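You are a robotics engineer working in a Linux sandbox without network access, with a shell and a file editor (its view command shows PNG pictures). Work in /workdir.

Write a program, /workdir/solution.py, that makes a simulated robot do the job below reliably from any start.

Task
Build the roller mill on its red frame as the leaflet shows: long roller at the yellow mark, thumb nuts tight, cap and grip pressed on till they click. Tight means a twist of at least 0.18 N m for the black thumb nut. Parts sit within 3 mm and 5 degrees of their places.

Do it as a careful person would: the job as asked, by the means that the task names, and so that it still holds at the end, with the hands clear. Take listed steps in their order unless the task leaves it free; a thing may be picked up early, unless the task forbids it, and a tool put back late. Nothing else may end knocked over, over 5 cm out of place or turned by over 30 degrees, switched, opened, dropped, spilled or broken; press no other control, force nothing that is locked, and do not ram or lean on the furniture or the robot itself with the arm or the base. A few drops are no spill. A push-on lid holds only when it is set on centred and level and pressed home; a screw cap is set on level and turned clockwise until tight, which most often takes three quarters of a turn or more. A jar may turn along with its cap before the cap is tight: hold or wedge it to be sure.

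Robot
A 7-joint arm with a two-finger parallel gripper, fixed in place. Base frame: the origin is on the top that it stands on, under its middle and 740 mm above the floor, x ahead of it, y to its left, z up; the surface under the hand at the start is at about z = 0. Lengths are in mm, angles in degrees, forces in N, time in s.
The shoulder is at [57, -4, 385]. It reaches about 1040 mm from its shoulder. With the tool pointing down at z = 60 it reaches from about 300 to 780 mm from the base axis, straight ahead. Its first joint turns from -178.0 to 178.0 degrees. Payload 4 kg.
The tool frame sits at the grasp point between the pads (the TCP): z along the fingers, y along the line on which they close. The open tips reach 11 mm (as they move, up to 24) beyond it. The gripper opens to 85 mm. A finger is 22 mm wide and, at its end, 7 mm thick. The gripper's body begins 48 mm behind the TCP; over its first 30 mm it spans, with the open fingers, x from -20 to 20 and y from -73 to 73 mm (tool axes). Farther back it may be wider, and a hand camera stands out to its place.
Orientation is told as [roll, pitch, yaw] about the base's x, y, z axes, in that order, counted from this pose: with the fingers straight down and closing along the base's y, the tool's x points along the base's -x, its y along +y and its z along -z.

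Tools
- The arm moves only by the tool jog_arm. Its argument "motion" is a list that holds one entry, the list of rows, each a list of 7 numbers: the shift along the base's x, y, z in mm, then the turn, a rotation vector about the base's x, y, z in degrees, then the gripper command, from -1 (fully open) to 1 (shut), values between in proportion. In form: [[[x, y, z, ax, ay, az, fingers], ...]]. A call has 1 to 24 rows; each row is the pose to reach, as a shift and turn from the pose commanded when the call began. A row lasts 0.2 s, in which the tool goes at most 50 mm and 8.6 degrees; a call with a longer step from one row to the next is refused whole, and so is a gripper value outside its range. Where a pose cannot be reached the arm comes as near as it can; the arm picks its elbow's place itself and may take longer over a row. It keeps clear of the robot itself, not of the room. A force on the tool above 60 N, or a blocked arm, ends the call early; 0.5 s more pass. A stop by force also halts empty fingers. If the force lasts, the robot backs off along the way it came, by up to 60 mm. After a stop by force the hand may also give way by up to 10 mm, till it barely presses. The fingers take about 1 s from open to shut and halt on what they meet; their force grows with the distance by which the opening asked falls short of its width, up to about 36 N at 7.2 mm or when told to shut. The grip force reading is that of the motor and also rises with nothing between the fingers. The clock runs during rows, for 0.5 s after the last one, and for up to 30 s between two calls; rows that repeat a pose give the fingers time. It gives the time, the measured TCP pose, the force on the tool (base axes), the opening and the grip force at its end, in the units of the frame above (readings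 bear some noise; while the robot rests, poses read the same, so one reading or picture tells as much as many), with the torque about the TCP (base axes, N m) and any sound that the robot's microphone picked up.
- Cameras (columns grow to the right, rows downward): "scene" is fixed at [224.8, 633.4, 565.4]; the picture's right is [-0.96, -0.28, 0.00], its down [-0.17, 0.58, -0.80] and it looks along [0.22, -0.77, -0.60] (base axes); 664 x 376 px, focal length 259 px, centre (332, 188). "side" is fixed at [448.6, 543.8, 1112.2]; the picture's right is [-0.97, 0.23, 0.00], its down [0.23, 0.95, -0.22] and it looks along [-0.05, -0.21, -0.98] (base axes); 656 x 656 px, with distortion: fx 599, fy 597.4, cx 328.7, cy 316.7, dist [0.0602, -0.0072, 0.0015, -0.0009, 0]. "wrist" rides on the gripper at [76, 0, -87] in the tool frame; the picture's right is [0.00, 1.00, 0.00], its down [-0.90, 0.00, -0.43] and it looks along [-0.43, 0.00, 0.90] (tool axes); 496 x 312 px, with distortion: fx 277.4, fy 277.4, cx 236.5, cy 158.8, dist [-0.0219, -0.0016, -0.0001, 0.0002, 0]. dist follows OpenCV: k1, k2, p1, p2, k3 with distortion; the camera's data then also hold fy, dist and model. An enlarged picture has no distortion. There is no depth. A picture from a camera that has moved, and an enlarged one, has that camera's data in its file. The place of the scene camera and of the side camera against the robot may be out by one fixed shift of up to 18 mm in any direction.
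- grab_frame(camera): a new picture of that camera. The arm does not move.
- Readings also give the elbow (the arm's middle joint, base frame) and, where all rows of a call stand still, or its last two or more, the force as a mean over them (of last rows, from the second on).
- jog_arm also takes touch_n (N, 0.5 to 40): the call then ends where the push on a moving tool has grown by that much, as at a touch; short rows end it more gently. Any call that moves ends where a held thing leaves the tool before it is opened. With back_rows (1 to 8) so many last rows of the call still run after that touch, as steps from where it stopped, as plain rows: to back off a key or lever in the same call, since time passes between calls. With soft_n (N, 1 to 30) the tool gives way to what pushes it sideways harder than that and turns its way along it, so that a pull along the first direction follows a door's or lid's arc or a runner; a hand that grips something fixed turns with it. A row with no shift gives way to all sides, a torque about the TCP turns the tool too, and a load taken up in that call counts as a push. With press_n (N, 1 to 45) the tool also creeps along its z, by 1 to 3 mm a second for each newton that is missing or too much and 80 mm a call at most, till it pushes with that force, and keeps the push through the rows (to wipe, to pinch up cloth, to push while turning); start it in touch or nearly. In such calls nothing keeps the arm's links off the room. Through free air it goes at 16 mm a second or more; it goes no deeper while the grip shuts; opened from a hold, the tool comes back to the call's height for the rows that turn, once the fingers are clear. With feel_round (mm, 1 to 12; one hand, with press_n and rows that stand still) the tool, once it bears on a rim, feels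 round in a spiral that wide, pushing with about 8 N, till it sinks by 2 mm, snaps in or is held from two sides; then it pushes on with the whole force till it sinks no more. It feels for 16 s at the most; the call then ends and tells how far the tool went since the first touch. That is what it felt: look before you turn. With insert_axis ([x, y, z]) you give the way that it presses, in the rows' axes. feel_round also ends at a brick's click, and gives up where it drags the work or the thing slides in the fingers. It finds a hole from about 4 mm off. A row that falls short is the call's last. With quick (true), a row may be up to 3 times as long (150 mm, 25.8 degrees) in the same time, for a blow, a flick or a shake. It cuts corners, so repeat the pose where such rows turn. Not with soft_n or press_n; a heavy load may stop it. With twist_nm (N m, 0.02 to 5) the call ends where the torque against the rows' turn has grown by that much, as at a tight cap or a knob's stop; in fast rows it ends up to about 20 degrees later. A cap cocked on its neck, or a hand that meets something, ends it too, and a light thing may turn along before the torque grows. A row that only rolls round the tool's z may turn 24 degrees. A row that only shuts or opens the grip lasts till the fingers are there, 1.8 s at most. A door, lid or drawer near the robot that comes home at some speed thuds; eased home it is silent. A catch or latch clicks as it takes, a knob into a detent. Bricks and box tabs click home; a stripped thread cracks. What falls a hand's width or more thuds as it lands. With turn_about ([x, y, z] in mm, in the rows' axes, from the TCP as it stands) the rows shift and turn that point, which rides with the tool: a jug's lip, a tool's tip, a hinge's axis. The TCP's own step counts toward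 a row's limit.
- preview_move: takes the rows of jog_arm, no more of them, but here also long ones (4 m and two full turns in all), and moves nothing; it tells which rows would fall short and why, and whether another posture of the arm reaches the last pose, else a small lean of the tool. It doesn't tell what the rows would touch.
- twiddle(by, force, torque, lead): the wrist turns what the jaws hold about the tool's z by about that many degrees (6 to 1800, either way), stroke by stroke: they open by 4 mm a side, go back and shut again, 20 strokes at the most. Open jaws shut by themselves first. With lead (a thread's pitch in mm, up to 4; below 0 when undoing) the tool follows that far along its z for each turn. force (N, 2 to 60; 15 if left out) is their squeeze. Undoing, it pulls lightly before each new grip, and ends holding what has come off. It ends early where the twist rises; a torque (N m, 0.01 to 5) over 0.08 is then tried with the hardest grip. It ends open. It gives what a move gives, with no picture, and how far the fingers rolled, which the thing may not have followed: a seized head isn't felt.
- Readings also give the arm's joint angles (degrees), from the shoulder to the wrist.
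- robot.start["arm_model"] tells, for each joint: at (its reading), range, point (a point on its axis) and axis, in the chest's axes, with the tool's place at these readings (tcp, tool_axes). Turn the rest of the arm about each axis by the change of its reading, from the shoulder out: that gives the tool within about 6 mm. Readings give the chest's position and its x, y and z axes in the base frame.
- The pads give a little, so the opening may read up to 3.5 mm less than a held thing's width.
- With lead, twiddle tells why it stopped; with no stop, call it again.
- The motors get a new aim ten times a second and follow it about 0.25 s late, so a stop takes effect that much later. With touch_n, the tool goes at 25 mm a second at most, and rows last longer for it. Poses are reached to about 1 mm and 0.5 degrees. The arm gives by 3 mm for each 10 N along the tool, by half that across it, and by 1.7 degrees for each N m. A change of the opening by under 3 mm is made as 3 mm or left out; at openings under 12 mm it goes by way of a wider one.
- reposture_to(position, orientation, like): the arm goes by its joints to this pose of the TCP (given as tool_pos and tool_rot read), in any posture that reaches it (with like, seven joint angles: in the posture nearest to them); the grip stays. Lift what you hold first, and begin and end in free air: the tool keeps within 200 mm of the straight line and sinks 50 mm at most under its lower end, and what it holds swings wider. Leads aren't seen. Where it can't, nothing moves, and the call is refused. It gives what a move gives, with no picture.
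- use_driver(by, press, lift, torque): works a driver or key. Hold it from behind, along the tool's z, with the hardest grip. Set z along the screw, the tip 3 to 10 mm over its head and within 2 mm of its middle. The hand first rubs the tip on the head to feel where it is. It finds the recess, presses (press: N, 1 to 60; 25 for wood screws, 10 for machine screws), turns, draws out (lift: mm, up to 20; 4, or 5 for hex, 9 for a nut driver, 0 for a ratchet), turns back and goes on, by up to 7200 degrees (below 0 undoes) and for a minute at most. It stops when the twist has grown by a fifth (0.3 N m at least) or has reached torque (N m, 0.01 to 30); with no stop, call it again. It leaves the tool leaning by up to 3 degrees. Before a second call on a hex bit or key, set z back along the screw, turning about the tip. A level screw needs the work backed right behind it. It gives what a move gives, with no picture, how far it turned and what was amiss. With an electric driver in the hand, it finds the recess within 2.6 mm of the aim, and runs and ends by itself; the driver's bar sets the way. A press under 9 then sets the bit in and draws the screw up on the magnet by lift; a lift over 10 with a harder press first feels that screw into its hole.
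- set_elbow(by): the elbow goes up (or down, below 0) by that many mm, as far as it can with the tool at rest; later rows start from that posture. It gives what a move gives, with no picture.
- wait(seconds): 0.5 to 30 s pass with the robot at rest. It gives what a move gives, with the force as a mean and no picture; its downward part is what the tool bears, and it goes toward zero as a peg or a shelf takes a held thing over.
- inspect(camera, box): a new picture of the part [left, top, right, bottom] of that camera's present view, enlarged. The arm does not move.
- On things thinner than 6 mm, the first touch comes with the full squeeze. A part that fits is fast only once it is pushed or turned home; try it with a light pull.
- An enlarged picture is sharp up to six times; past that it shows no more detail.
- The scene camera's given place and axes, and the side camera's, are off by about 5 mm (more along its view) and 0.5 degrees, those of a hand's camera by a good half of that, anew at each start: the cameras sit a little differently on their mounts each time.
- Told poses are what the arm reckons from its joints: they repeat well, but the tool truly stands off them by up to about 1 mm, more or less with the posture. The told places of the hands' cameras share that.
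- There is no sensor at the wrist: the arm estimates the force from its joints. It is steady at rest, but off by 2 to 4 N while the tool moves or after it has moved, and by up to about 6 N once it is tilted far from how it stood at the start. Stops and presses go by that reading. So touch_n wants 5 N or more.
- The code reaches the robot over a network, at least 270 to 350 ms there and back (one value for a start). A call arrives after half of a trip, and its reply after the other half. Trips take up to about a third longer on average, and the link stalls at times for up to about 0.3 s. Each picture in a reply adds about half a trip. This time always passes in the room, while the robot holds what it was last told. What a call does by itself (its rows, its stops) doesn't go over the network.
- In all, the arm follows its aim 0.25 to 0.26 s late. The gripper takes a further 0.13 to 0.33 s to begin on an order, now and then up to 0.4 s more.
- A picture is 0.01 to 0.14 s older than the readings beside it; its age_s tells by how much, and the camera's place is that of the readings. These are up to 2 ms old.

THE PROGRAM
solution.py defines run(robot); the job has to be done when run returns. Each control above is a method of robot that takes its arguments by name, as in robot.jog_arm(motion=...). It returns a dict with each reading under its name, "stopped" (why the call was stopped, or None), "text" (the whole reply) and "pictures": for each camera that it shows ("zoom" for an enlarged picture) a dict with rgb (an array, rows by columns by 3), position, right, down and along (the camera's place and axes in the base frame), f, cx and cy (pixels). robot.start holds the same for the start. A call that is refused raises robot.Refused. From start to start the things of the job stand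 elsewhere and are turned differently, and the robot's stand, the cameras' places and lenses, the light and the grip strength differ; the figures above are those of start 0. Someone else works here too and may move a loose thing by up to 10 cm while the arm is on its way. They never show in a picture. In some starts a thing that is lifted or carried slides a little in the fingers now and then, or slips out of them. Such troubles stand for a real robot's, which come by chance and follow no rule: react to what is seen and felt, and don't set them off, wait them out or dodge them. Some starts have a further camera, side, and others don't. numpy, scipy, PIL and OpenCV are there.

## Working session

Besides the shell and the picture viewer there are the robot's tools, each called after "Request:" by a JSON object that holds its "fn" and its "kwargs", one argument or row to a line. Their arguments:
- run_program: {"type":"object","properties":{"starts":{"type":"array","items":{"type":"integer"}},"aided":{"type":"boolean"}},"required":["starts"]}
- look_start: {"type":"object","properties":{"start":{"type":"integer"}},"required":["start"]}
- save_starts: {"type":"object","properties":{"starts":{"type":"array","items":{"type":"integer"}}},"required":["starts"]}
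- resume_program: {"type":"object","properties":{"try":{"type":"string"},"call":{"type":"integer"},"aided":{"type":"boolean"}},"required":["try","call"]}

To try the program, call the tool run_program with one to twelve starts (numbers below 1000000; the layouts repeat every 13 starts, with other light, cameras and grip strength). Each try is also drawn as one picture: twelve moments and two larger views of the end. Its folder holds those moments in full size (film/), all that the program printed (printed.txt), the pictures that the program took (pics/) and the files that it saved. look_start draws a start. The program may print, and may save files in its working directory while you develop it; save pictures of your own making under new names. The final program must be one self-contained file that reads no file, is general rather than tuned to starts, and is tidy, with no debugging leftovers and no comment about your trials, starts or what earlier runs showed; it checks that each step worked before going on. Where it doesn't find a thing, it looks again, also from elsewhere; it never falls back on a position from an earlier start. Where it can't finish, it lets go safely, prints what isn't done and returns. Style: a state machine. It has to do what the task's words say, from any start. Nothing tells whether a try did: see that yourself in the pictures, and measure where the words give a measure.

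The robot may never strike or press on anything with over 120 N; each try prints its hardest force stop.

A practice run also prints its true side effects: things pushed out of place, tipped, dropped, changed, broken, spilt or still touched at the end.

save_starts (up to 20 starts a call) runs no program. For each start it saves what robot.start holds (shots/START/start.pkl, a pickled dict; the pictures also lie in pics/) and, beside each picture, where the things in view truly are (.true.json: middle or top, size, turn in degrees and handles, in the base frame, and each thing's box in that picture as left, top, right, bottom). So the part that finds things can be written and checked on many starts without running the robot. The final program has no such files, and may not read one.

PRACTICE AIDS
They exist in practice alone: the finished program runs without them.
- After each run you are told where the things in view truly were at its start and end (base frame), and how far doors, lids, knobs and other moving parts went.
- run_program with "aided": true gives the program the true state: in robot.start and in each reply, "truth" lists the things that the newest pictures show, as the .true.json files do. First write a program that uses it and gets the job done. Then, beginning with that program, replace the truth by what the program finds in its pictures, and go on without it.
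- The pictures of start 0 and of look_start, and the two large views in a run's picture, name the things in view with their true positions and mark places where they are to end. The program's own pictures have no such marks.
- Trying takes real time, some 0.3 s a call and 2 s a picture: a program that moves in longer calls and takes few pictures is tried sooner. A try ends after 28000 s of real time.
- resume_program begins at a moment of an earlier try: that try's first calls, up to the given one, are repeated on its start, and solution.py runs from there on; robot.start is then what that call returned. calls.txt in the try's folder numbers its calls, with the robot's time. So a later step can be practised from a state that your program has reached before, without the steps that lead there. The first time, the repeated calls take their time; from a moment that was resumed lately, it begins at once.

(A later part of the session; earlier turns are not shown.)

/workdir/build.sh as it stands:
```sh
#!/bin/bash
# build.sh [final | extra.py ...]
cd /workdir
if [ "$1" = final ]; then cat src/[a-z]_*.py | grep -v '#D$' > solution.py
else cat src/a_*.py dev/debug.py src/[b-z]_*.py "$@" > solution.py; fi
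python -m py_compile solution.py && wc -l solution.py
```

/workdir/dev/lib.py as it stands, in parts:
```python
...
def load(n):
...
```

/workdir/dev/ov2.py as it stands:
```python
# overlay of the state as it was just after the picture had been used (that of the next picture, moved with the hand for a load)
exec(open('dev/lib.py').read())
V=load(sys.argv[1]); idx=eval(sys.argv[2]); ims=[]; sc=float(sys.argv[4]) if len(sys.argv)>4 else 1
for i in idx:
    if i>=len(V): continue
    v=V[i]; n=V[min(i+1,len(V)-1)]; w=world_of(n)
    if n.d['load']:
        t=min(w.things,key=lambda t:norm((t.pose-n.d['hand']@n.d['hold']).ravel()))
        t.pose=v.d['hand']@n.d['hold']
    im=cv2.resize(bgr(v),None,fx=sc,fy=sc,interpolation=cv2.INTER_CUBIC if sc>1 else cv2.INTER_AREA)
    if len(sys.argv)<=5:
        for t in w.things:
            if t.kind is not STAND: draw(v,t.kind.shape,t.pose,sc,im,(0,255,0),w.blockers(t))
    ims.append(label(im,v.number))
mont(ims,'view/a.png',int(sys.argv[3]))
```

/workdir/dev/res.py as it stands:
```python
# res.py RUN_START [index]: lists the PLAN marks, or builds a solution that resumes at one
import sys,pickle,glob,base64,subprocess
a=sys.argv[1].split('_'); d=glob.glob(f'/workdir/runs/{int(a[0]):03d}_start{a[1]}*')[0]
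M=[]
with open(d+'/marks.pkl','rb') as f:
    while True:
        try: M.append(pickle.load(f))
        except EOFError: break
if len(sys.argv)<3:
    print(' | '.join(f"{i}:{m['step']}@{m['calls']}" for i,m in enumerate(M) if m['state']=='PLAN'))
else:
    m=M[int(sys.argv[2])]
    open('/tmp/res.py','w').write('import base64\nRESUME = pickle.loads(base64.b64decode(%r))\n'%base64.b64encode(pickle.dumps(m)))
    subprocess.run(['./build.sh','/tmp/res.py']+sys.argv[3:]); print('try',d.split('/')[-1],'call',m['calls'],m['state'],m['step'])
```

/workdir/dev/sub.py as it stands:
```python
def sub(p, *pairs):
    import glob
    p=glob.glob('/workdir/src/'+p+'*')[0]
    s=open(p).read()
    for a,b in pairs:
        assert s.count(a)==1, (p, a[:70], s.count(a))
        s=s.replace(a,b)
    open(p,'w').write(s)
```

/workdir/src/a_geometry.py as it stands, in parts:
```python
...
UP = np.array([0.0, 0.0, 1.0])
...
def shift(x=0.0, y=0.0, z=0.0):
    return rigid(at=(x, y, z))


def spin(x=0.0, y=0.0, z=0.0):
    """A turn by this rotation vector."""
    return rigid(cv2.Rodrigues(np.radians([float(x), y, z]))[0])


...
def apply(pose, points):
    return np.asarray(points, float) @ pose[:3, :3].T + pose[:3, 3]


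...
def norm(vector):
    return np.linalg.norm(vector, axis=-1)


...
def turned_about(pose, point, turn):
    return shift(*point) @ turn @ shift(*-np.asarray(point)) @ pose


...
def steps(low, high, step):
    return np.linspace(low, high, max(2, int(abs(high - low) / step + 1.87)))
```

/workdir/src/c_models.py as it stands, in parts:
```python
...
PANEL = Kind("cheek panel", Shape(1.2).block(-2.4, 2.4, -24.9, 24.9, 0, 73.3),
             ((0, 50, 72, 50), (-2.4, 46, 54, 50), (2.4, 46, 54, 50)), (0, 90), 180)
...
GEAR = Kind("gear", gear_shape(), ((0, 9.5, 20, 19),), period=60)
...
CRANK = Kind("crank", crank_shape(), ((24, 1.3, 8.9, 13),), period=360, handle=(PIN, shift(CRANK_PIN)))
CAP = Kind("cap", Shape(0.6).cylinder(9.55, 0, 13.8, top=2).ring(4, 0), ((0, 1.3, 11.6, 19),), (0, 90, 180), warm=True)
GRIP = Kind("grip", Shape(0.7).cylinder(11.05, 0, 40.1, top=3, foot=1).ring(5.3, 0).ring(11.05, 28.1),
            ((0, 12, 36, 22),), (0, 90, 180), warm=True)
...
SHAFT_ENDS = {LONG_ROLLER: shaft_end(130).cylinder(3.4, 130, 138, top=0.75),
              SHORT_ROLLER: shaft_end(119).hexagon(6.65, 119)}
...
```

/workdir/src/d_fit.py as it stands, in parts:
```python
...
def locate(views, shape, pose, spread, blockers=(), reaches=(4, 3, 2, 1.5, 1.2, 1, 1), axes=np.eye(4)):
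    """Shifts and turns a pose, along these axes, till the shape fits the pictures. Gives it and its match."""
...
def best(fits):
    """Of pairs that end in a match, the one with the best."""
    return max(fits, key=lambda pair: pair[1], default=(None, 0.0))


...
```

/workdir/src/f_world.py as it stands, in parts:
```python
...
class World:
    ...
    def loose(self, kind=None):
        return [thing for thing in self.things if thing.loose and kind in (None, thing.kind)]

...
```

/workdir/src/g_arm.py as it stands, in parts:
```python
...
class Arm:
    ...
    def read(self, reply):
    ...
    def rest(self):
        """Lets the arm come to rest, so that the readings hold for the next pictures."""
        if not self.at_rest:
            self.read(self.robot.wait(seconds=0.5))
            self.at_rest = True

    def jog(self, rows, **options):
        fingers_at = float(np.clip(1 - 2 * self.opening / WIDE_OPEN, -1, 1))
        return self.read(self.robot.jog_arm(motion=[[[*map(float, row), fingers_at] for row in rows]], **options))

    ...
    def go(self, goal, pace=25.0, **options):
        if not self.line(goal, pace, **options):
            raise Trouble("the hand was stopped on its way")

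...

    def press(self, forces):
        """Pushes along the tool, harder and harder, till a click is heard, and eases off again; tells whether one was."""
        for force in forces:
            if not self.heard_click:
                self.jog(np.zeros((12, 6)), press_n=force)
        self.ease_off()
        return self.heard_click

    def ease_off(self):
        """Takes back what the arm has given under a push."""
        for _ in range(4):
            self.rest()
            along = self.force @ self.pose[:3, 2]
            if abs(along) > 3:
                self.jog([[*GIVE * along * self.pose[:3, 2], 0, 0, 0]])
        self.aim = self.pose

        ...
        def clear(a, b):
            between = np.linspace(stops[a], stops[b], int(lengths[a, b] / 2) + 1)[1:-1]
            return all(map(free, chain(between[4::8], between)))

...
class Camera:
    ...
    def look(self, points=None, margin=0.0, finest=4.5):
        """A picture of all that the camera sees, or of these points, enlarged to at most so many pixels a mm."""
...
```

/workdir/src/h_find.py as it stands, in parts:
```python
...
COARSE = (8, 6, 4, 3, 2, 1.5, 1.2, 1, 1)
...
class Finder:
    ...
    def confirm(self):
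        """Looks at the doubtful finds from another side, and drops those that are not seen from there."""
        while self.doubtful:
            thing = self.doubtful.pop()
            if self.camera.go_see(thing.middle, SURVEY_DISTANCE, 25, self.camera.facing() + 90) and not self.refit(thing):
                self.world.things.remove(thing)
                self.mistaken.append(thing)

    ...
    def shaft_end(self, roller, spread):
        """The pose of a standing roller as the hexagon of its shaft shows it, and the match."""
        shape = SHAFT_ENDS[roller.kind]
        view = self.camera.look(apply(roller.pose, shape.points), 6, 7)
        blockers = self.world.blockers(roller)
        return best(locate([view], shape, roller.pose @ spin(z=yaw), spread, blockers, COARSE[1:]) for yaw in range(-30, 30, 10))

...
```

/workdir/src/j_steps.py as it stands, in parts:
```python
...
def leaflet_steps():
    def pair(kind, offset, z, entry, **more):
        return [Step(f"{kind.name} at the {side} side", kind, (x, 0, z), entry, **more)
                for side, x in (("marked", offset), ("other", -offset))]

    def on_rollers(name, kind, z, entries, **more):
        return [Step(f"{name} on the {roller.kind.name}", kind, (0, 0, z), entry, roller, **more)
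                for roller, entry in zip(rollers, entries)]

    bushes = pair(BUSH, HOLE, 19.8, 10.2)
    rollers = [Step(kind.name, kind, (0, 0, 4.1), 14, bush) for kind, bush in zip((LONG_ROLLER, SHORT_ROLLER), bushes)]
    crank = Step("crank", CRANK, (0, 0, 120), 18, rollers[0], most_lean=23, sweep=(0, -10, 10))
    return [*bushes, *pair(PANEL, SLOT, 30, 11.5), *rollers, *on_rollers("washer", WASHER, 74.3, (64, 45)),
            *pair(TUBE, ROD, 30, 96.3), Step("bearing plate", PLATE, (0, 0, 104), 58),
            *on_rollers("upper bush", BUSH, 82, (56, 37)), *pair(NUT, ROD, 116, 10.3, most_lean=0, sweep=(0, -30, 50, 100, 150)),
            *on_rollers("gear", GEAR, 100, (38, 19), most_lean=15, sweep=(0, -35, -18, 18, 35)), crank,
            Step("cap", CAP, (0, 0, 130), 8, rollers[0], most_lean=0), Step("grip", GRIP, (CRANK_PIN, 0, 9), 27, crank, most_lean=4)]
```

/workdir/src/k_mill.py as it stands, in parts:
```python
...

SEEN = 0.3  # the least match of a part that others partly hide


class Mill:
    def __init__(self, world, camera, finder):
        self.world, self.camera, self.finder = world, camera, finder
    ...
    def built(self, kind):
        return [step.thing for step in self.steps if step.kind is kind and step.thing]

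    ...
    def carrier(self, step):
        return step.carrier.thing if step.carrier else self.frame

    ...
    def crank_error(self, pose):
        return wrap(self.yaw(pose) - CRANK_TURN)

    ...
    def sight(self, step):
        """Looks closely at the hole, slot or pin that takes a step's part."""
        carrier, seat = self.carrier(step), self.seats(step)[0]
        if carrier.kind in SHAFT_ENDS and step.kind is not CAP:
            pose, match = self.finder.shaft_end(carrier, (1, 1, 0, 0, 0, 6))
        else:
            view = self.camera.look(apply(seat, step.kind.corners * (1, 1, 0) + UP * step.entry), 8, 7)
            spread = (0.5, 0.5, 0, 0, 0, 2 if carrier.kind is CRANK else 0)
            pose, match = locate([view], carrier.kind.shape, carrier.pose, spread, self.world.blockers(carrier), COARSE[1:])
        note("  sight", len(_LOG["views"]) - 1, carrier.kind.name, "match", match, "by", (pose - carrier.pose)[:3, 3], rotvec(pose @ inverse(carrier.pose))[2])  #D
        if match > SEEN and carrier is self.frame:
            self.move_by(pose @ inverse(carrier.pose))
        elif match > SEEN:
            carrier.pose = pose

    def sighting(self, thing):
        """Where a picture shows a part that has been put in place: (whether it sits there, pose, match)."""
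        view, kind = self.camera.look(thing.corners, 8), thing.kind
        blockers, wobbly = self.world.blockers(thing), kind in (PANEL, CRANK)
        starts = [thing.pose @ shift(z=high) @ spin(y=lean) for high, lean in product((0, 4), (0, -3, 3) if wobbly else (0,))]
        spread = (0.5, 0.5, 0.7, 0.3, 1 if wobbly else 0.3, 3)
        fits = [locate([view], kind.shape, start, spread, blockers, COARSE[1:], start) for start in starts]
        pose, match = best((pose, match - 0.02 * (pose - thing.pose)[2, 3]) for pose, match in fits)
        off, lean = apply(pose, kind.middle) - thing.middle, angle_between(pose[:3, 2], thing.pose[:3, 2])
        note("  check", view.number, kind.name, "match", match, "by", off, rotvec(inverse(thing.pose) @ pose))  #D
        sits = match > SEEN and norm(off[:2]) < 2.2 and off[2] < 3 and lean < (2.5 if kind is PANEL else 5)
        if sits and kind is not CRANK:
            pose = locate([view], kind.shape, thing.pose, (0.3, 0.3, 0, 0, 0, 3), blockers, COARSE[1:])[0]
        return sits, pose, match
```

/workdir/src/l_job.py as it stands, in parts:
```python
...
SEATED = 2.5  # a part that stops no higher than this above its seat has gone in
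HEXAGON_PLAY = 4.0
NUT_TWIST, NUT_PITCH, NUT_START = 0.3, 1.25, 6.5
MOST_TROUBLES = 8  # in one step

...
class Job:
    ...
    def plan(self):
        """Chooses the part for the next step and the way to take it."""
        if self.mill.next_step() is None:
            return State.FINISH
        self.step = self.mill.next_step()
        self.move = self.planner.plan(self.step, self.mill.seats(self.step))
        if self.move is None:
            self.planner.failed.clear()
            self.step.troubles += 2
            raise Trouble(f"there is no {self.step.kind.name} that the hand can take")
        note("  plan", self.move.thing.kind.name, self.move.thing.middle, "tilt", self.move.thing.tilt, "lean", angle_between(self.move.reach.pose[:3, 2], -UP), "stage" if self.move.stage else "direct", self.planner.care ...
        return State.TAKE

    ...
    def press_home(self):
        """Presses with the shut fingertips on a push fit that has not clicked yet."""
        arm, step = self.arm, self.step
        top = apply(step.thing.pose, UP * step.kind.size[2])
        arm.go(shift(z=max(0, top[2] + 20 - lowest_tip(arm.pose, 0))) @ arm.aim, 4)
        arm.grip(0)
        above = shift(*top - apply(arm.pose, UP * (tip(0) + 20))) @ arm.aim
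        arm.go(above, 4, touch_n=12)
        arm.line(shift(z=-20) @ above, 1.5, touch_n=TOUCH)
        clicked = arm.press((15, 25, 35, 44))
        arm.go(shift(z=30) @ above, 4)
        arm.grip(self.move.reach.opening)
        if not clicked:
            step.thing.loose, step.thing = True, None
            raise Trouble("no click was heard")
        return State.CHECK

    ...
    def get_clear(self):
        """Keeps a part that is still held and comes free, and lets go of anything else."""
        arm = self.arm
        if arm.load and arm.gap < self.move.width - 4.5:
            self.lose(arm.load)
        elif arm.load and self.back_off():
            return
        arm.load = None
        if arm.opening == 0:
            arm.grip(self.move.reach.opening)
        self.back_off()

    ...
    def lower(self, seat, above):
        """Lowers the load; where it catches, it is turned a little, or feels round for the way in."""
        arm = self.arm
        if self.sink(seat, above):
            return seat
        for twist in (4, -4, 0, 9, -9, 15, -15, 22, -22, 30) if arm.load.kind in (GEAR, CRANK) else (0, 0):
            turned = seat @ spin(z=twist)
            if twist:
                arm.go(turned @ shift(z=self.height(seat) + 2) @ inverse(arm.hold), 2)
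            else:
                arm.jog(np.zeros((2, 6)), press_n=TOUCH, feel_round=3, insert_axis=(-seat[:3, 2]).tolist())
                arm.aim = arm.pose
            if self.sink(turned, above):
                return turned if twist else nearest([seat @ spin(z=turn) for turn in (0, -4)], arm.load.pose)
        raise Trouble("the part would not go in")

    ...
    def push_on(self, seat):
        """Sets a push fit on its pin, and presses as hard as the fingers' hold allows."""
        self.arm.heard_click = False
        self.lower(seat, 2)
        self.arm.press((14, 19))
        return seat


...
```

```bash
cd /workdir; export OMP_NUM_THREADS=1; python - <<'EOF'
exec(open('dev/sub.py').read())
sub('l_', ('''            self.planner.failed.clear()
''','''            self.planner.failed.clear()
            self.finder.doubtful += self.world.loose(self.step.kind)
            self.finder.confirm()
'''))
EOF
python dev/ov2.py 24_1 "[3,4,5,6,11,12,13]" 4 1
```

```text
(no output)
```

View /workdir/view/a.png

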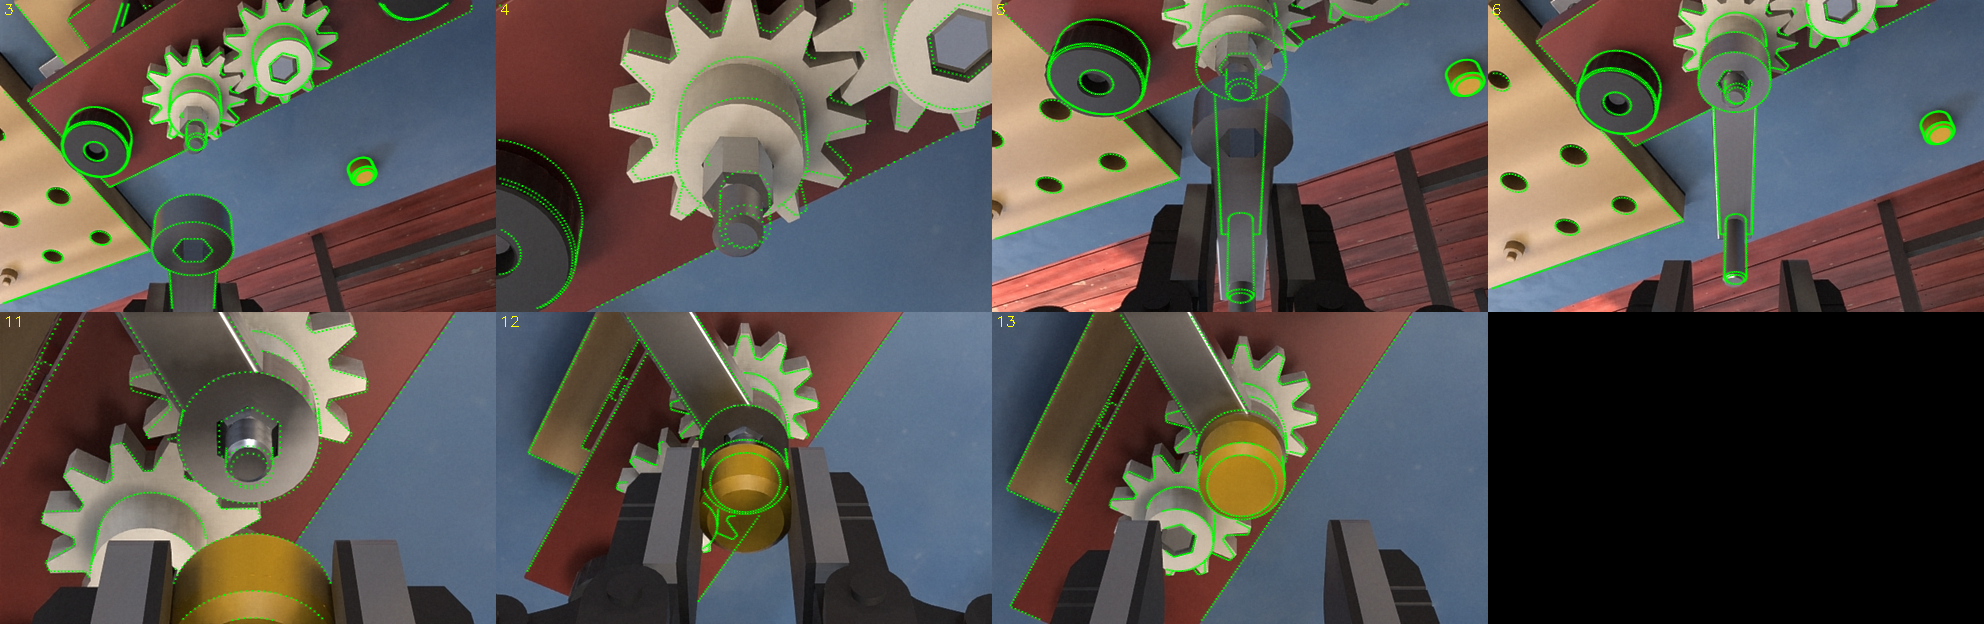

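```bash
cd /workdir; dev/lg 24_1 | head -30; python dev/res.py 21_1 103
```

```text
[0] STATE PLAN bush at the marked side
[2]   plan crank [175.28 252.54  18.02] tilt 0.0 lean 22.5 direct Care(wary=0.0, room=0.8, air=18.0, drops=(0, 1, 2.5, 4))
[2] STATE TAKE crank
[5]   refit 0 crank match 0.75 by [-0.81  0.37 -0.02] [ 0.   -0.   -0.23]
[9]   load 1 crank match 0.73 by [-0.24  0.    0.34] [-0.19 -0.01  0.04] gap 14.0 F -1.5
[9] STATE FIT crank
[14]   load 2 crank match 0.6 by [-0.03 -0.02  0.13] [-0.19 -0.05 -0.07] gap 14.0 F -1.7
[15]   mill 3 match 0.91 by [-1.15 -0.11 -1.31] 0.27 z 102.9
[16]   sight 4 long roller match 0.2 by [ 0.25  0.06 -0.  ] 4.89
[17]     settle [-0.38  0.11 -0.31] [ 0.02 -0.1   0.23]
[18]     settle [ 0.22 -0.19  0.19] [ 0.02 -0.1  -0.27]
[23]   lowered to [0.19 0.17 0.91] above 0 F [-0.2 -0.8  4.9]
[23]   turn shaft by -0.01
[27] STATE CHECK crank
[28]   check 6 crank match 0.54 by [ 1.29  1.02 -1.13] [-0.01  3.09  0.19]
[28] STATE PLAN crank
[28]   plan cap [354.55 405.13   6.73] tilt 0.0 lean 0.0 direct Care(wary=6, room=0.8, air=18.0, drops=(0, 1))
[28] STATE TAKE cap
[32]   upended 0.69 as it is 0.84
[32]   refit 7 cap match 0.84 by [-0.   -0.17 -0.  ] [-0.  0.  0.]
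[35]   load 8 cap match 0.77 by [-0.23  0.01 -0.13] [ 0.1  -0.57  0.  ] gap 18.8 F -0.8
[35] STATE FIT cap
[38]   load 9 cap match 0.74 by [ 0.08 -0.   -0.08] [-0.01  0.17 -0.  ] gap 18.8 F -0.1
[39]   mill 10 match 0.79 by [0.5 0.2 0.5] -0.22 z 103.41
[40]   sight 11 long roller match 0.26 by [0.02 0.05 0.  ] -0.0
[41]     settle [ 0.18  0.03 -0.01] [0.02 0.2  0.16]
[41]     settle [ 0.18  0.03 -0.01] [0.02 0.2  0.16]
[44]   lowered to [0.81 0.45 2.22] above 2 F [-0.8  1.5  2.6]
[65] STATE CHECK cap
[66]   check 13 cap match 0.74 by [-0.02 -0.04  0.53] [ 0.03  0.02 -0.  ]
2124 solution.py
try 021_start1 call 736 PLAN crank
```

Request:
{"fn": "resume_program", "kwargs": {
  "try": "021_start1",
  "call": 736
}}

```text
start 1: the program ran to its end; ended at 2320 s after 212 calls; force stops 0; side effects: none; picture: runs/025_start1/film.png
truly, at the start (base frame, mm): bronze bush middle [644.0, 418.0, 9.0], turned -129.0 degrees; bronze bush middle [641.0, 83.0, 9.0], turned 56.0 degrees; long drive roller middle [735.0, 135.0, 69.0], turned 125.0 degrees; roller washer middle [683.0, 337.0, 39.0], turned 178.0 degrees; spacer tube middle [738.0, 335.0, 65.0], turned 178.0 degrees; cheek panel middle [733.0, 220.0, 65.0], turned 178.0 degrees; roller gear middle [415.0, 386.0, 10.0], turned 25.0 degrees; bronze bush middle [383.0, 103.0, 9.0], turned -61.0 degrees; bronze bush middle [483.0, 129.0, 9.0], turned -26.0 degrees; short idler roller middle [595.0, 133.0, 60.0], turned 35.0 degrees; roller washer middle [680.0, 282.0, 39.0], turned 178.0 degrees; spacer tube middle [735.0, 280.0, 65.0], turned 178.0 degrees; cheek panel middle [683.0, 222.0, 65.0], turned 178.0 degrees; roller gear middle [63.0, 306.0, 10.0], turned -3.0 degrees; bearing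 plate middle [249.0, 103.0, 6.0], turned 164.0 degrees; crank arm middle [175.0, 251.0, 18.0], turned -61.0 degrees
truly, at the end (base frame, mm): long drive roller middle [406.0, 220.0, 93.0], turned 173.0 degrees; spacer tube middle [324.0, 220.0, 67.0], turned 119.0 degrees; cheek panel middle [348.0, 220.0, 67.0], turned 0.0 degrees; roller gear middle [407.0, 220.0, 134.0], turned -6.0 degrees; short idler roller middle [373.0, 220.0, 84.0], turned 45.0 degrees; spacer tube middle [456.0, 220.0, 67.0], turned 134.0 degrees; cheek panel middle [432.0, 220.0, 67.0], turned -180.0 degrees; roller gear middle [373.0, 220.0, 134.0], turned -127.0 degrees; bearing plate middle [390.0, 220.0, 110.0], turned 180.0 degrees; crank arm middle [428.0, 248.0, 159.0], turned 53.0 degrees; black thumb nut middle [456.0, 220.0, 124.0], turned -102.0 degrees; black thumb nut middle [324.0, 220.0, 124.0], turned 105.0 degrees; shaft cap middle [407.0, 220.0, 164.0], turned -86.0 degrees; crank grip middle [449.0, 275.0, 168.0], turned -67.0 degrees
grip: there is no grip that the hand can take
grip: the part would not go in
grip: the grip is no longer there
grip: there is no grip that the hand can take
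Not done: grip
```

```bash
cd /workdir; sed -n '/STATE PLAN cap/,$p' runs/025_start1/log.txt | grep -v "identify" | awk '/STATE FIT grip/{f=1} f||!/   read/' | cut -c1-200 | head -130
```

```text
[54] STATE PLAN cap
[60]   travel 1 legs to [414.99 309.06 389.35] [41.04 23.08  0.   80.4   0.   76.52 78.96] []
[63]   upended 0.21 as it is 0.37
[63]   refit 14 grip match 0.37 by [-7.5   2.29  0.  ] [-0.    0.    0.62]
[63] TROUBLE there is no grip that the hand can take
[63] STATE RECOVER grip
[63] STATE FIND_PARTS grip
[63]   travel 1 legs to [392.08 227.52 357.65] [ 27.09  10.68   0.   105.37 -11.39  57.16  58.53] []
[65]   travel 1 legs to [393.54 156.36 357.65] [ 18.46   5.19   0.   112.    -9.79  54.16  46.68] []
[66]   travel 1 legs to [453.54 306.36 357.65] [34.74 20.66  0.   91.45 -6.06 57.15 28.07] []
[68]   travel 1 legs to [213.54 126.36 357.65] [ 30.2  -21.07   0.   132.97  -7.01  57.84  33.01] []
[70]   travel 1 legs to [755.5  -85.24 357.65] [-11.08  55.35   0.    28.04  -9.31  89.01  50.63] []
[72]   travel 1 legs to [693.73 282.93 350.12] [ 20.44  39.13   0.    65.77 -10.37  51.84  24.3 ] []
[75]   travel 1 legs to [-79.36 310.61 348.32] [ 53.25  31.24 -90.   108.87  32.67  73.95 -93.31] []
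[78] found grip [-54.4  378.96  11.08] 90.0
[78] STATE PLAN grip
[79]   plan grip [-54.4  378.96  11.08] tilt 90.0 lean 7.5 stage Care(wary=6, room=0.8, air=18.0, drops=(0, 1, 2.5, 4))
[79] STATE TAKE grip
[79]   travel 1 legs to [-56.33 383.01  75.16] [ 87.84  51.73 -30.   108.07  39.66  39.49 -27.87] []
[81]   upended 0.62 as it is 0.74
[81]   refit 23 grip match 0.74 by [ 0.31  0.04 -0.02] [ 0.    0.   -0.01]
[84]   load 24 grip match 0.66 by [-0.27  0.06  0.19] [ 0.01 -0.12  0.39] gap 22.0 F -1.0
[84] STATE PUT_DOWN grip
[84]   travel 1 legs to [172.25 383.01  57.24] [ 79.23  48.32   0.   114.67  21.48  19.99  56.76] []
[87]   load 25 grip match 0.65 by [-0.06  0.01  0.07] [-0.   -0.05 -0.03] gap 22.0 F -0.2
[89] STATE FIND_PARTS grip
[89] STATE PLAN grip
[90]   plan grip [170.83 383.69  11.05] tilt 90.0 lean 37.5 stage Care(wary=6, room=0.8, air=18.0, drops=(0, 1, 2.5, 4))
[90] STATE TAKE grip
[90]   travel 2 legs to [202.7  369.5   65.33] [ 42.93  56.79   0.   108.86 -52.63  44.81 -18.87] [[217.0, 383.0, 87.0]]
[92]   upended 0.47 as it is 0.67
[92]   refit 26 grip match 0.67 by [ 2.07  1.21 -0.11] [-0.   -0.   -0.24]
[95]   load 27 grip match 0.77 by [-0.19 -0.02  0.48] [ 0.01 -0.22  0.07] gap 21.6 F -0.6
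[95] STATE PUT_DOWN grip
[96]   travel 1 legs to [187.48 383.71  56.33] [ 28.8   74.82 -30.    83.3   -8.39  63.94 138.35] []
[101]   load 28 grip match 0.76 by [-0.12  0.01  0.19] [-0.01 -0.03 -0.04] gap 21.6 F -0.1
[103] STATE FIND_PARTS grip
[103] STATE PLAN grip
[104]   plan grip [170.83 383.69  20.05] tilt 0.0 lean 7.5 direct Care(wary=6, room=0.8, air=18.0, drops=(0, 1))
[104] STATE TAKE grip
[104]   travel 2 legs to [172.82 391.1   82.3 ] [ 74.01  47.15   0.   106.62   0.23  33.73   0.79] [[313.0, 391.0, 142.0]]
[106]   upended 0.44 as it is 0.72
[106]   refit 29 grip match 0.72 by [ 0.19  0.75 -0.04] [0.   0.   0.01]
[109]   load 30 grip match 0.62 by [-0.44 -0.    0.22] [-0.05  0.11  0.03] gap 22.0 F -1.8
[109] STATE FIT grip
[109]   travel 1 legs to [442.68 280.01 253.96] [36.23 37.17  0.   83.16  0.06 69.   -5.93] []
[110]    read 2159.0 [442.6 279.7 254.4] F [ 0.   0.4 -0.1] gap 22.0  
[111]    read 2160.4 [442.4 280.  253.9] F [-0.1  0.2 -0.1] gap 22.0  
[111]   load 31 grip match 0.58 by [ 0.11 -0.03 -0.05] [ 0.13  0.18 -0.07] gap 22.0 F -0.1
[112]   mill 32 match 0.83 by [-0.84 -0.49 -1.19] -0.02 z 102.41
[112]   sight 33 crank match 0.15 by [ 0.52  0.06 -0.  ] 0.21
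[113]    read 2165.4 [442.1 280.4 219. ] F [0.8 0.4 1.4] gap 22.0  
[113]    read 2166.8 [442.  280.3 218.8] F [0.8 0.1 0.8] gap 22.0  
[113]     settle [0.38 0.23 0.17] [ 0.13  0.14 -0.11]
[114]    read 2168.2 [442.  280.3 218.8] F [0.8 0.1 0.9] gap 22.0  
[114]    read 2169.6 [442.  280.3 218.8] F [0.7 0.2 0.9] gap 22.0  
[114]     settle [0.38 0.23 0.17] [ 0.13  0.14 -0.11]
[115]    read 2170.9 [442.9 281.2 219. ] F [ 1.3 -0.1  0.3] gap 22.0  
[115]    read 2172.3 [442.9 281.2 219. ] F [ 1.3 -0.1  0.2] gap 22.0  
[117]    read 2175.9 [443.4 280.5 209.7] F [ 0.3  0.6 -0.7] gap 22.0 stopped in row 11: the force on the tool changed by as much as was asked; the commanded pose now lies on the row's line, as far alo
[117]   lowered to [ 1.38  1.26 23.24] above 2 F [ 0.3  0.6 -0.7]
[143]    read 2193.6 [444.2 280.9 199. ] F [3.9 3.  7.7] gap 21.6  the tool went since the first touch: [0.6, -0.5, -6.1]
[146]    read 2195.8 [444.5 280.9 198.7] F [-0.5 -0.3  4.6] gap 21.2 stopped in row 7: the force on the tool changed by as much as was asked; the commanded pose now lies on the row's line, as far alon
[146]   lowered to [ 3.1   1.94 12.19] above 2 F [-0.5 -0.3  4.6]
[170]    read 2212.9 [450.8 279.7 192.7] F [-5.5 -3.5  8.8] gap 21.2  the tool went since the first touch: [6.2, -1.4, -6.0]
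[172]    read 2214.6 [452.2 280.2 191. ] F [-4.8 -5.7 15. ] gap 21.2  
[172]   lowered to [10.12  1.31  4.53] above 2 F [-4.8 -5.7 15. ]
[172] TROUBLE the part would not go in
[172] STATE RECOVER grip
[174]    read 2216.3 [451.4 279.1 197.7] F [-3.4 -4.1 -1.5] gap 21.2  
[176]    read 2218.9 [451.1 278.9 198.2] F [-0.2  0.1 -1.2] gap 35.2  
[176]    read 2220.7 [453.1 282.5 215.1] F [ 0.4 -0.4 -1.6] gap 35.2  
[177]    read 2222.4 [455.7 283.3 229.8] F [ 0.7  0.3 -1.8] gap 35.2  
[177]    read 2224.1 [456.  283.4 244.7] F [ 0.8  1.  -1.1] gap 35.2  
[177] STATE FIND_PARTS grip
[177] STATE PLAN grip
[177]   plan grip [449.31 277.88 182.86] tilt 2.01 lean 2.01 direct Care(wary=6, room=0.8, air=18.0, drops=(0, 1))
[177] STATE TAKE grip
[177]    read 2226.0 [455.8 283.3 244.3] F [ 0.8  0.9 -1.2] gap 35.2  
[177]   travel 1 legs to [451.24 279.03 246.97] [35.39 33.62  0.   91.11 -0.19 57.27 -4.74] []
[178]    read 2227.7 [450.9 278.8 247.3] F [ 0.9  1.1 -1. ] gap 35.2  
[178]    read 2229.1 [450.9 278.9 247.1] F [ 1.   1.1 -0.9] gap 35.2  
[178]   upended 0.25 as it is 0.23
[178]   refit 35 grip match 0.23 by [7.53 3.85 0.  ] [ 0.   -0.   -0.25]
[178] TROUBLE the grip is no longer there
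[178] STATE RECOVER grip
[178] STATE FIND_PARTS grip
[179]    read 2232.3 [450.9 278.9 247.2] F [ 0.8  1.1 -0.9] gap 85.2  
[179]   travel 1 legs to [454.81 282.64 357.65] [34.93 18.35  0.   94.87 -1.29 54.82  5.71] []
[179]    read 2234.2 [454.9 282.6 357.8] F [ 0.9 -1.8 -2.4] gap 85.2  
[179]    read 2235.6 [454.9 282.6 357.7] F [ 0.8 -1.9 -2.3] gap 85.2  
[180]   travel 1 legs to [275.5  214.76 357.65] [ 46.21  -5.39   0.   122.56   1.66  50.91  -7.13] []
[181]    read 2238.8 [274.8 215.  357.8] F [ 1.2 -0.3 -0.8] gap 85.2  
[181]    read 2240.2 [275.4 215.  357.7] F [ 1.2 -0.3 -1. ] gap 85.2  
[182]   travel 1 legs to [663.73 252.93 350.12] [ 18.54  33.84   0.    75.45 -12.03  47.88  27.75] []
[182]    read 2244.5 [664.1 252.5 349.6] F [ 0.1 -0.1 -0.9] gap 85.2  
[182]    read 2245.9 [663.7 252.7 350. ] F [ 0.2  0.  -0.9] gap 85.2  
[184]   travel 1 legs to [725.5  -85.24 357.65] [-11.61  48.41   0.    42.31  -9.47  81.87  52.34] []
[185]    read 2250.5 [725.1 -85.8 356.9] F [ 2.   0.  -0.4] gap 85.2  
[185]    read 2251.9 [725.4 -85.4 357. ] F [ 1.7 -0.4 -0.3] gap 85.2  
[186]   travel 1 legs to [  2.34 352.46 348.32] [ 52.23  17.34 -60.   106.23  16.44  65.81 -77.96] []
[187]    read 2257.5 [433.3 370.2 366.1] F [ 1.9 -0.9 -0.5] gap 85.2  
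[187]    read 2261.8 [  2.7 352.2 348.5] F [ 1.4  1.3 -0.2] gap 85.2  
[188]    read 2263.2 [  2.9 352.4 348.4] F [ 1.4  1.2 -0.2] gap 85.2  
[189]   travel 1 legs to [213.73 -96.25 357.65] [-18.43 -23.22   0.   133.96   9.12  60.54 -45.45] []
[189]    read 2266.9 [288.  148.8 359.7] F [-0.2  0.1 -1.7] gap 85.2  
[190]    read 2269.7 [213.5 -95.8 357.9] F [1.4 0.3 0.5] gap 85.2  
[190]    read 2271.1 [213.8 -95.7 357.8] F [1.5 0.3 0.6] gap 85.2  
[192]   travel 1 legs to [337.28 180.11 357.65] [ 40.23   0.02   0.   117.53   9.6   53.62 -45.33] []
[192]    read 2274.6 [314.4   5.5 365.3] F [ 0.  -0.7 -0.4] gap 85.2  
[193]    read 2277.0 [337.4 180.5 358. ] F [ 1.9 -1.7 -0.4] gap 85.2  
[193]    read 2278.4 [337.6 180.1 357.9] F [ 1.9 -1.8 -0.4] gap 85.2  
[194] found grip [472.34 323.94  11.03] 90.0
[194]   travel 1 legs to [486.38 404.2  359.36] [43.47 40.81  0.   55.51 -0.   83.68 36.53] []
[195]    read 2283.7 [428.4 295.8 380.4] F [-0.1 -0.9  0.2] gap 85.2  
[196]    read 2286.9 [486.2 404.1 359.2] F [ 0.8 -0.7  0.3] gap 85.2  
[196]    read 2288.4 [486.2 404.  359.4] F [ 0.7 -0.8  0.4] gap 85.2  
[196]   upended 0.04 as it is 0.04
[196]   refit 44 grip match 0.04 by [  7.12 -10.71   0.  ] [ 0.    0.   -0.35]
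[196]   travel 1 legs to [392.96 226.12 355.23] [ 29.53   8.96   0.   108.03  -7.6   52.87  34.52] []
[197]    read 2292.6 [393.2 226.  354.9] F [1.5 1.7 0.5] gap 85.2  
[197]    read 2294.2 [393.3 226.2 354.9] F [1.5 1.7 0.6] gap 85.2  
[207] found grip [295.8  250.19  22.61] 90.0
[207] STATE PLAN grip
[210]   travel 1 legs to [233.31 302.48 370.93] [ 60.19   8.     0.   104.69   0.    67.31  79.81] []
[211]    read 2311.6 [233.2 302.6 370.5] F [ 1.4 -0.7 -0.9] gap 85.2  
[211]    read 2313.0 [233.2 302.6 370.4] F [ 1.5 -0.3 -0.7] gap 85.2  
[212]   upended 0.2 as it is 0.23
[212]   refit 53 grip match 0.23 by [-5.84  2.9  -0.  ] [-0.    0.   -0.26]
[212] TROUBLE there is no grip that the hand can take
```

```bash
cd /workdir; export OMP_NUM_THREADS=1; python dev/ov2.py 25_1 "[6,31,32,33,34,35]" 3 1.3; cp view/a.png view/b.png; python dev/ov2.py 25_1 "[4,6,32,33,34,35]" 3 1.3 raw
```

```text
(no output)
```

View /workdir/view/b.png

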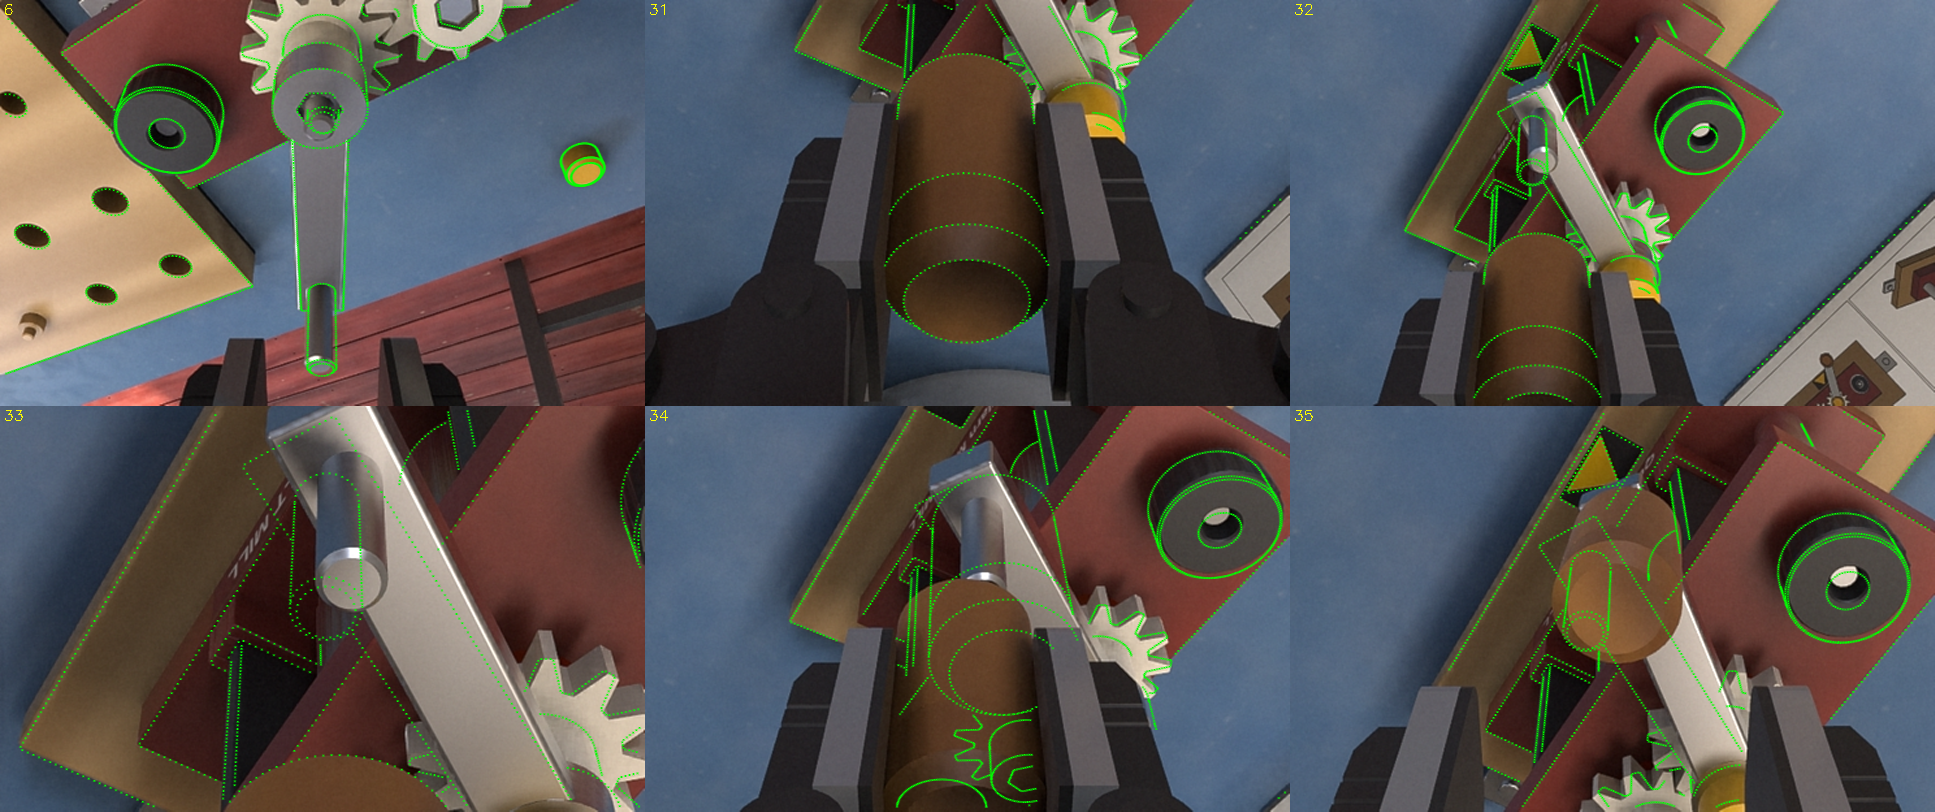

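View /workdir/view/a.png

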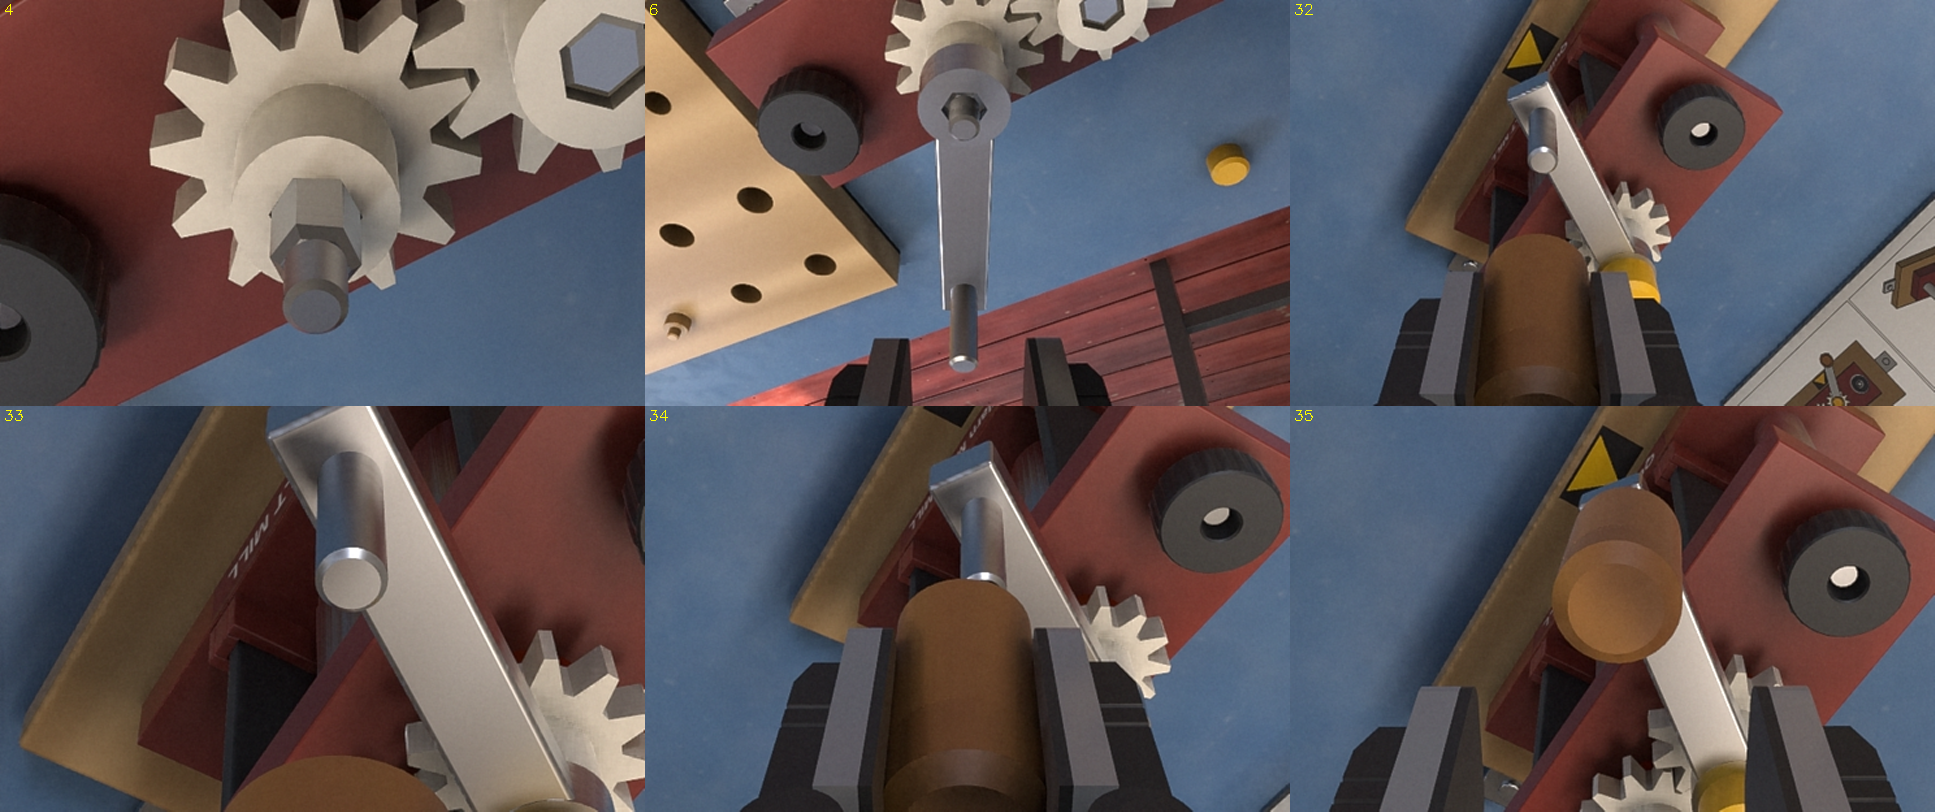

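```bash
cd /workdir; export OMP_NUM_THREADS=1; grep -c heard runs/025_start1/log.txt; python - <<'EOF'
exec(open('dev/sub.py').read())
sub('g_', ('''    def press(self, forces):
        """Pushes along the tool, harder and harder, till a click is heard, and eases off again; tells whether one was."""
        for force in forces:
            if not self.heard_click:
                self.jog(np.zeros((12, 6)), press_n=force)
''','''    def press(self, way, forces):
        """Pushes this way, harder and harder, till a click is heard, and eases off again; tells whether one was."""
        for force in forces:
            if not self.heard_click:
                self.jog(np.zeros((12, 6)), press_n=force, insert_axis=way.tolist())
'''),
('''        for _ in range(4):
            self.rest()
            along = self.force @ self.pose[:3, 2]
            if abs(along) > 3:
''','''        for _ in range(5):
            self.rest()
            along = self.force @ self.pose[:3, 2]
            if along < -3:
'''))
sub('k_', ('''        if carrier.kind in SHAFT_ENDS and step.kind is not CAP:
            pose, match = self.finder.shaft_end(carrier, (1, 1, 0, 0, 0, 6))
        else:
            view = self.camera.look(apply(seat, step.kind.corners * (1, 1, 0) + UP * step.entry), 8, 7)
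            spread = (0.5, 0.5, 0, 0, 0, 2 if carrier.kind is CRANK else 0)
            pose, match = locate([view], carrier.kind.shape, carrier.pose, spread, self.world.blockers(carrier), COARSE[1:])
''','''        if carrier.kind is CRANK:
            pose, match = self.wobble_fit(self.camera.look(carrier.corners, 12), carrier)
        elif carrier.kind in SHAFT_ENDS and step.kind is not CAP:
            pose, match = self.finder.shaft_end(carrier, (1, 1, 0, 0, 0, 6))
        else:
            view = self.camera.look(apply(seat, step.kind.corners * (1, 1, 0) + UP * step.entry), 8, 7)
            pose, match = locate([view], carrier.kind.shape, carrier.pose, (0.5, 0.5, 0, 0, 0, 0), self.world.blockers(carrier), COARSE[1:])
'''),
('''    def sighting(self, thing):
''','''    def wobble_fit(self, view, thing):
        """The pose and match of a part that is in place, or nearly: it may stand high, and some can lean or turn."""
        ways = WOBBLES.get(thing.kind, [np.eye(4)])
        starts = [thing.pose @ shift(z=high) @ way for high, way in product((0, 4), ways)]
        spread, blockers = (0.5, 0.5, 0.7, 0.3, 1 if thing.kind in WOBBLES else 0.3, 3), self.world.blockers(thing)
        fits = [locate([view], thing.kind.shape, start, spread, blockers, COARSE[1:], start) for start in starts]
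        return best((pose, match - 0.02 * (pose - thing.pose)[2, 3]) for pose, match in fits)

    def sighting(self, thing):
'''),
('''        blockers, wobbly = self.world.blockers(thing), kind in (PANEL, CRANK)
        starts = [thing.pose @ shift(z=high) @ spin(y=lean) for high, lean in product((0, 4), (0, -3, 3) if wobbly else (0,))]
        spread = (0.5, 0.5, 0.7, 0.3, 1 if wobbly else 0.3, 3)
        fits = [locate([view], kind.shape, start, spread, blockers, COARSE[1:], start) for start in starts]
        pose, match = best((pose, match - 0.02 * (pose - thing.pose)[2, 3]) for pose, match in fits)
''','''        pose, match = self.wobble_fit(view, thing)
'''),
('''        sits = match > SEEN and norm(off[:2]) < 2.2 and''','''        sits = match > SEEN and norm(off[:2]) < (6 if kind in (CRANK, GRIP) else 2.2) and'''),
('''        if sits and kind is not CRANK:
            pose = locate([view], kind.shape, thing.pose, (0.3, 0.3, 0, 0, 0, 3), blockers, COARSE[1:])[0]
''','''        if sits and kind not in (CRANK, GRIP):
            pose = locate([view], kind.shape, thing.pose, (0.3, 0.3, 0, 0, 0, 3), self.world.blockers(thing), COARSE[1:])[0]
'''),
('''SEEN = 0.3  # the least match of a part that others partly hide
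''','''SEEN = 0.3  # the least match of a part that others partly hide
WOBBLES = {PANEL: [spin(y=lean) for lean in (0, -3, 3)],
           CRANK: [spin(z=turn) @ spin(y=sag) for turn, sag in product(steps(-12, 12, 3), (0, -2.5, 2.5))],
           GRIP: [shift(x, y, z) for x, y, z in product((0, -3, 3), (0, -3, 3), (0, -4))]}
'''))
sub('l_', ('''        clicked = arm.press((15, 25, 35, 44))''','''        clicked = arm.press(-UP, (15, 25, 35, 44))'''),
('''        self.arm.heard_click = False
        self.lower(seat, 2)
        self.arm.press((14, 19))
        return seat
''','''        arm, carrier = self.arm, self.mill.carrier(self.step)
        arm.heard_click = False
        self.lower(seat, 2)
        arm.press(-seat[:3, 2], (10, 14, 19))
        self.camera.look(self.mill.built(CRANK)[0].corners, 25)  #D
        if carrier.kind is not CRANK:
            return seat
        turn = turned_about(np.eye(4), carrier.pose[:3, 3], spin(z=-self.mill.crank_error(carrier.pose)))
        arm.go(turn @ arm.aim, 1)
        carrier.pose = turn @ carrier.pose
        return turn @ seat
'''),
('''        for twist in (4, -4, 0, 9, -9, 15, -15, 22, -22, 30) if arm.load.kind in (GEAR, CRANK) else (0, 0):
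''','''        for twist in {GEAR: TWISTS, CRANK: TWISTS, GRIP: ()}.get(arm.load.kind, (0, 0)):
'''),
('''HEXAGON_PLAY = 4.0
''','''HEXAGON_PLAY = 4.0
TWISTS = (4, -4, 0, 9, -9, 15, -15, 22, -22, 30)  # tried in turn on a hexagon; 0 stands for feeling round
'''),
('''        """Keeps a part that is still held and comes free, and lets go of anything else."""
        arm = self.arm
''','''        """Keeps a part that is still held and comes free, and lets go of anything else."""
        arm = self.arm
        arm.ease_off()
'''))
sub('j_', ('''27, crank, most_lean=4)''','''27, crank, most_lean=7)'''))
EOF
python dev/res.py 21_1 103
```

```text
2
2141 solution.py
try 021_start1 call 736 PLAN crank
```

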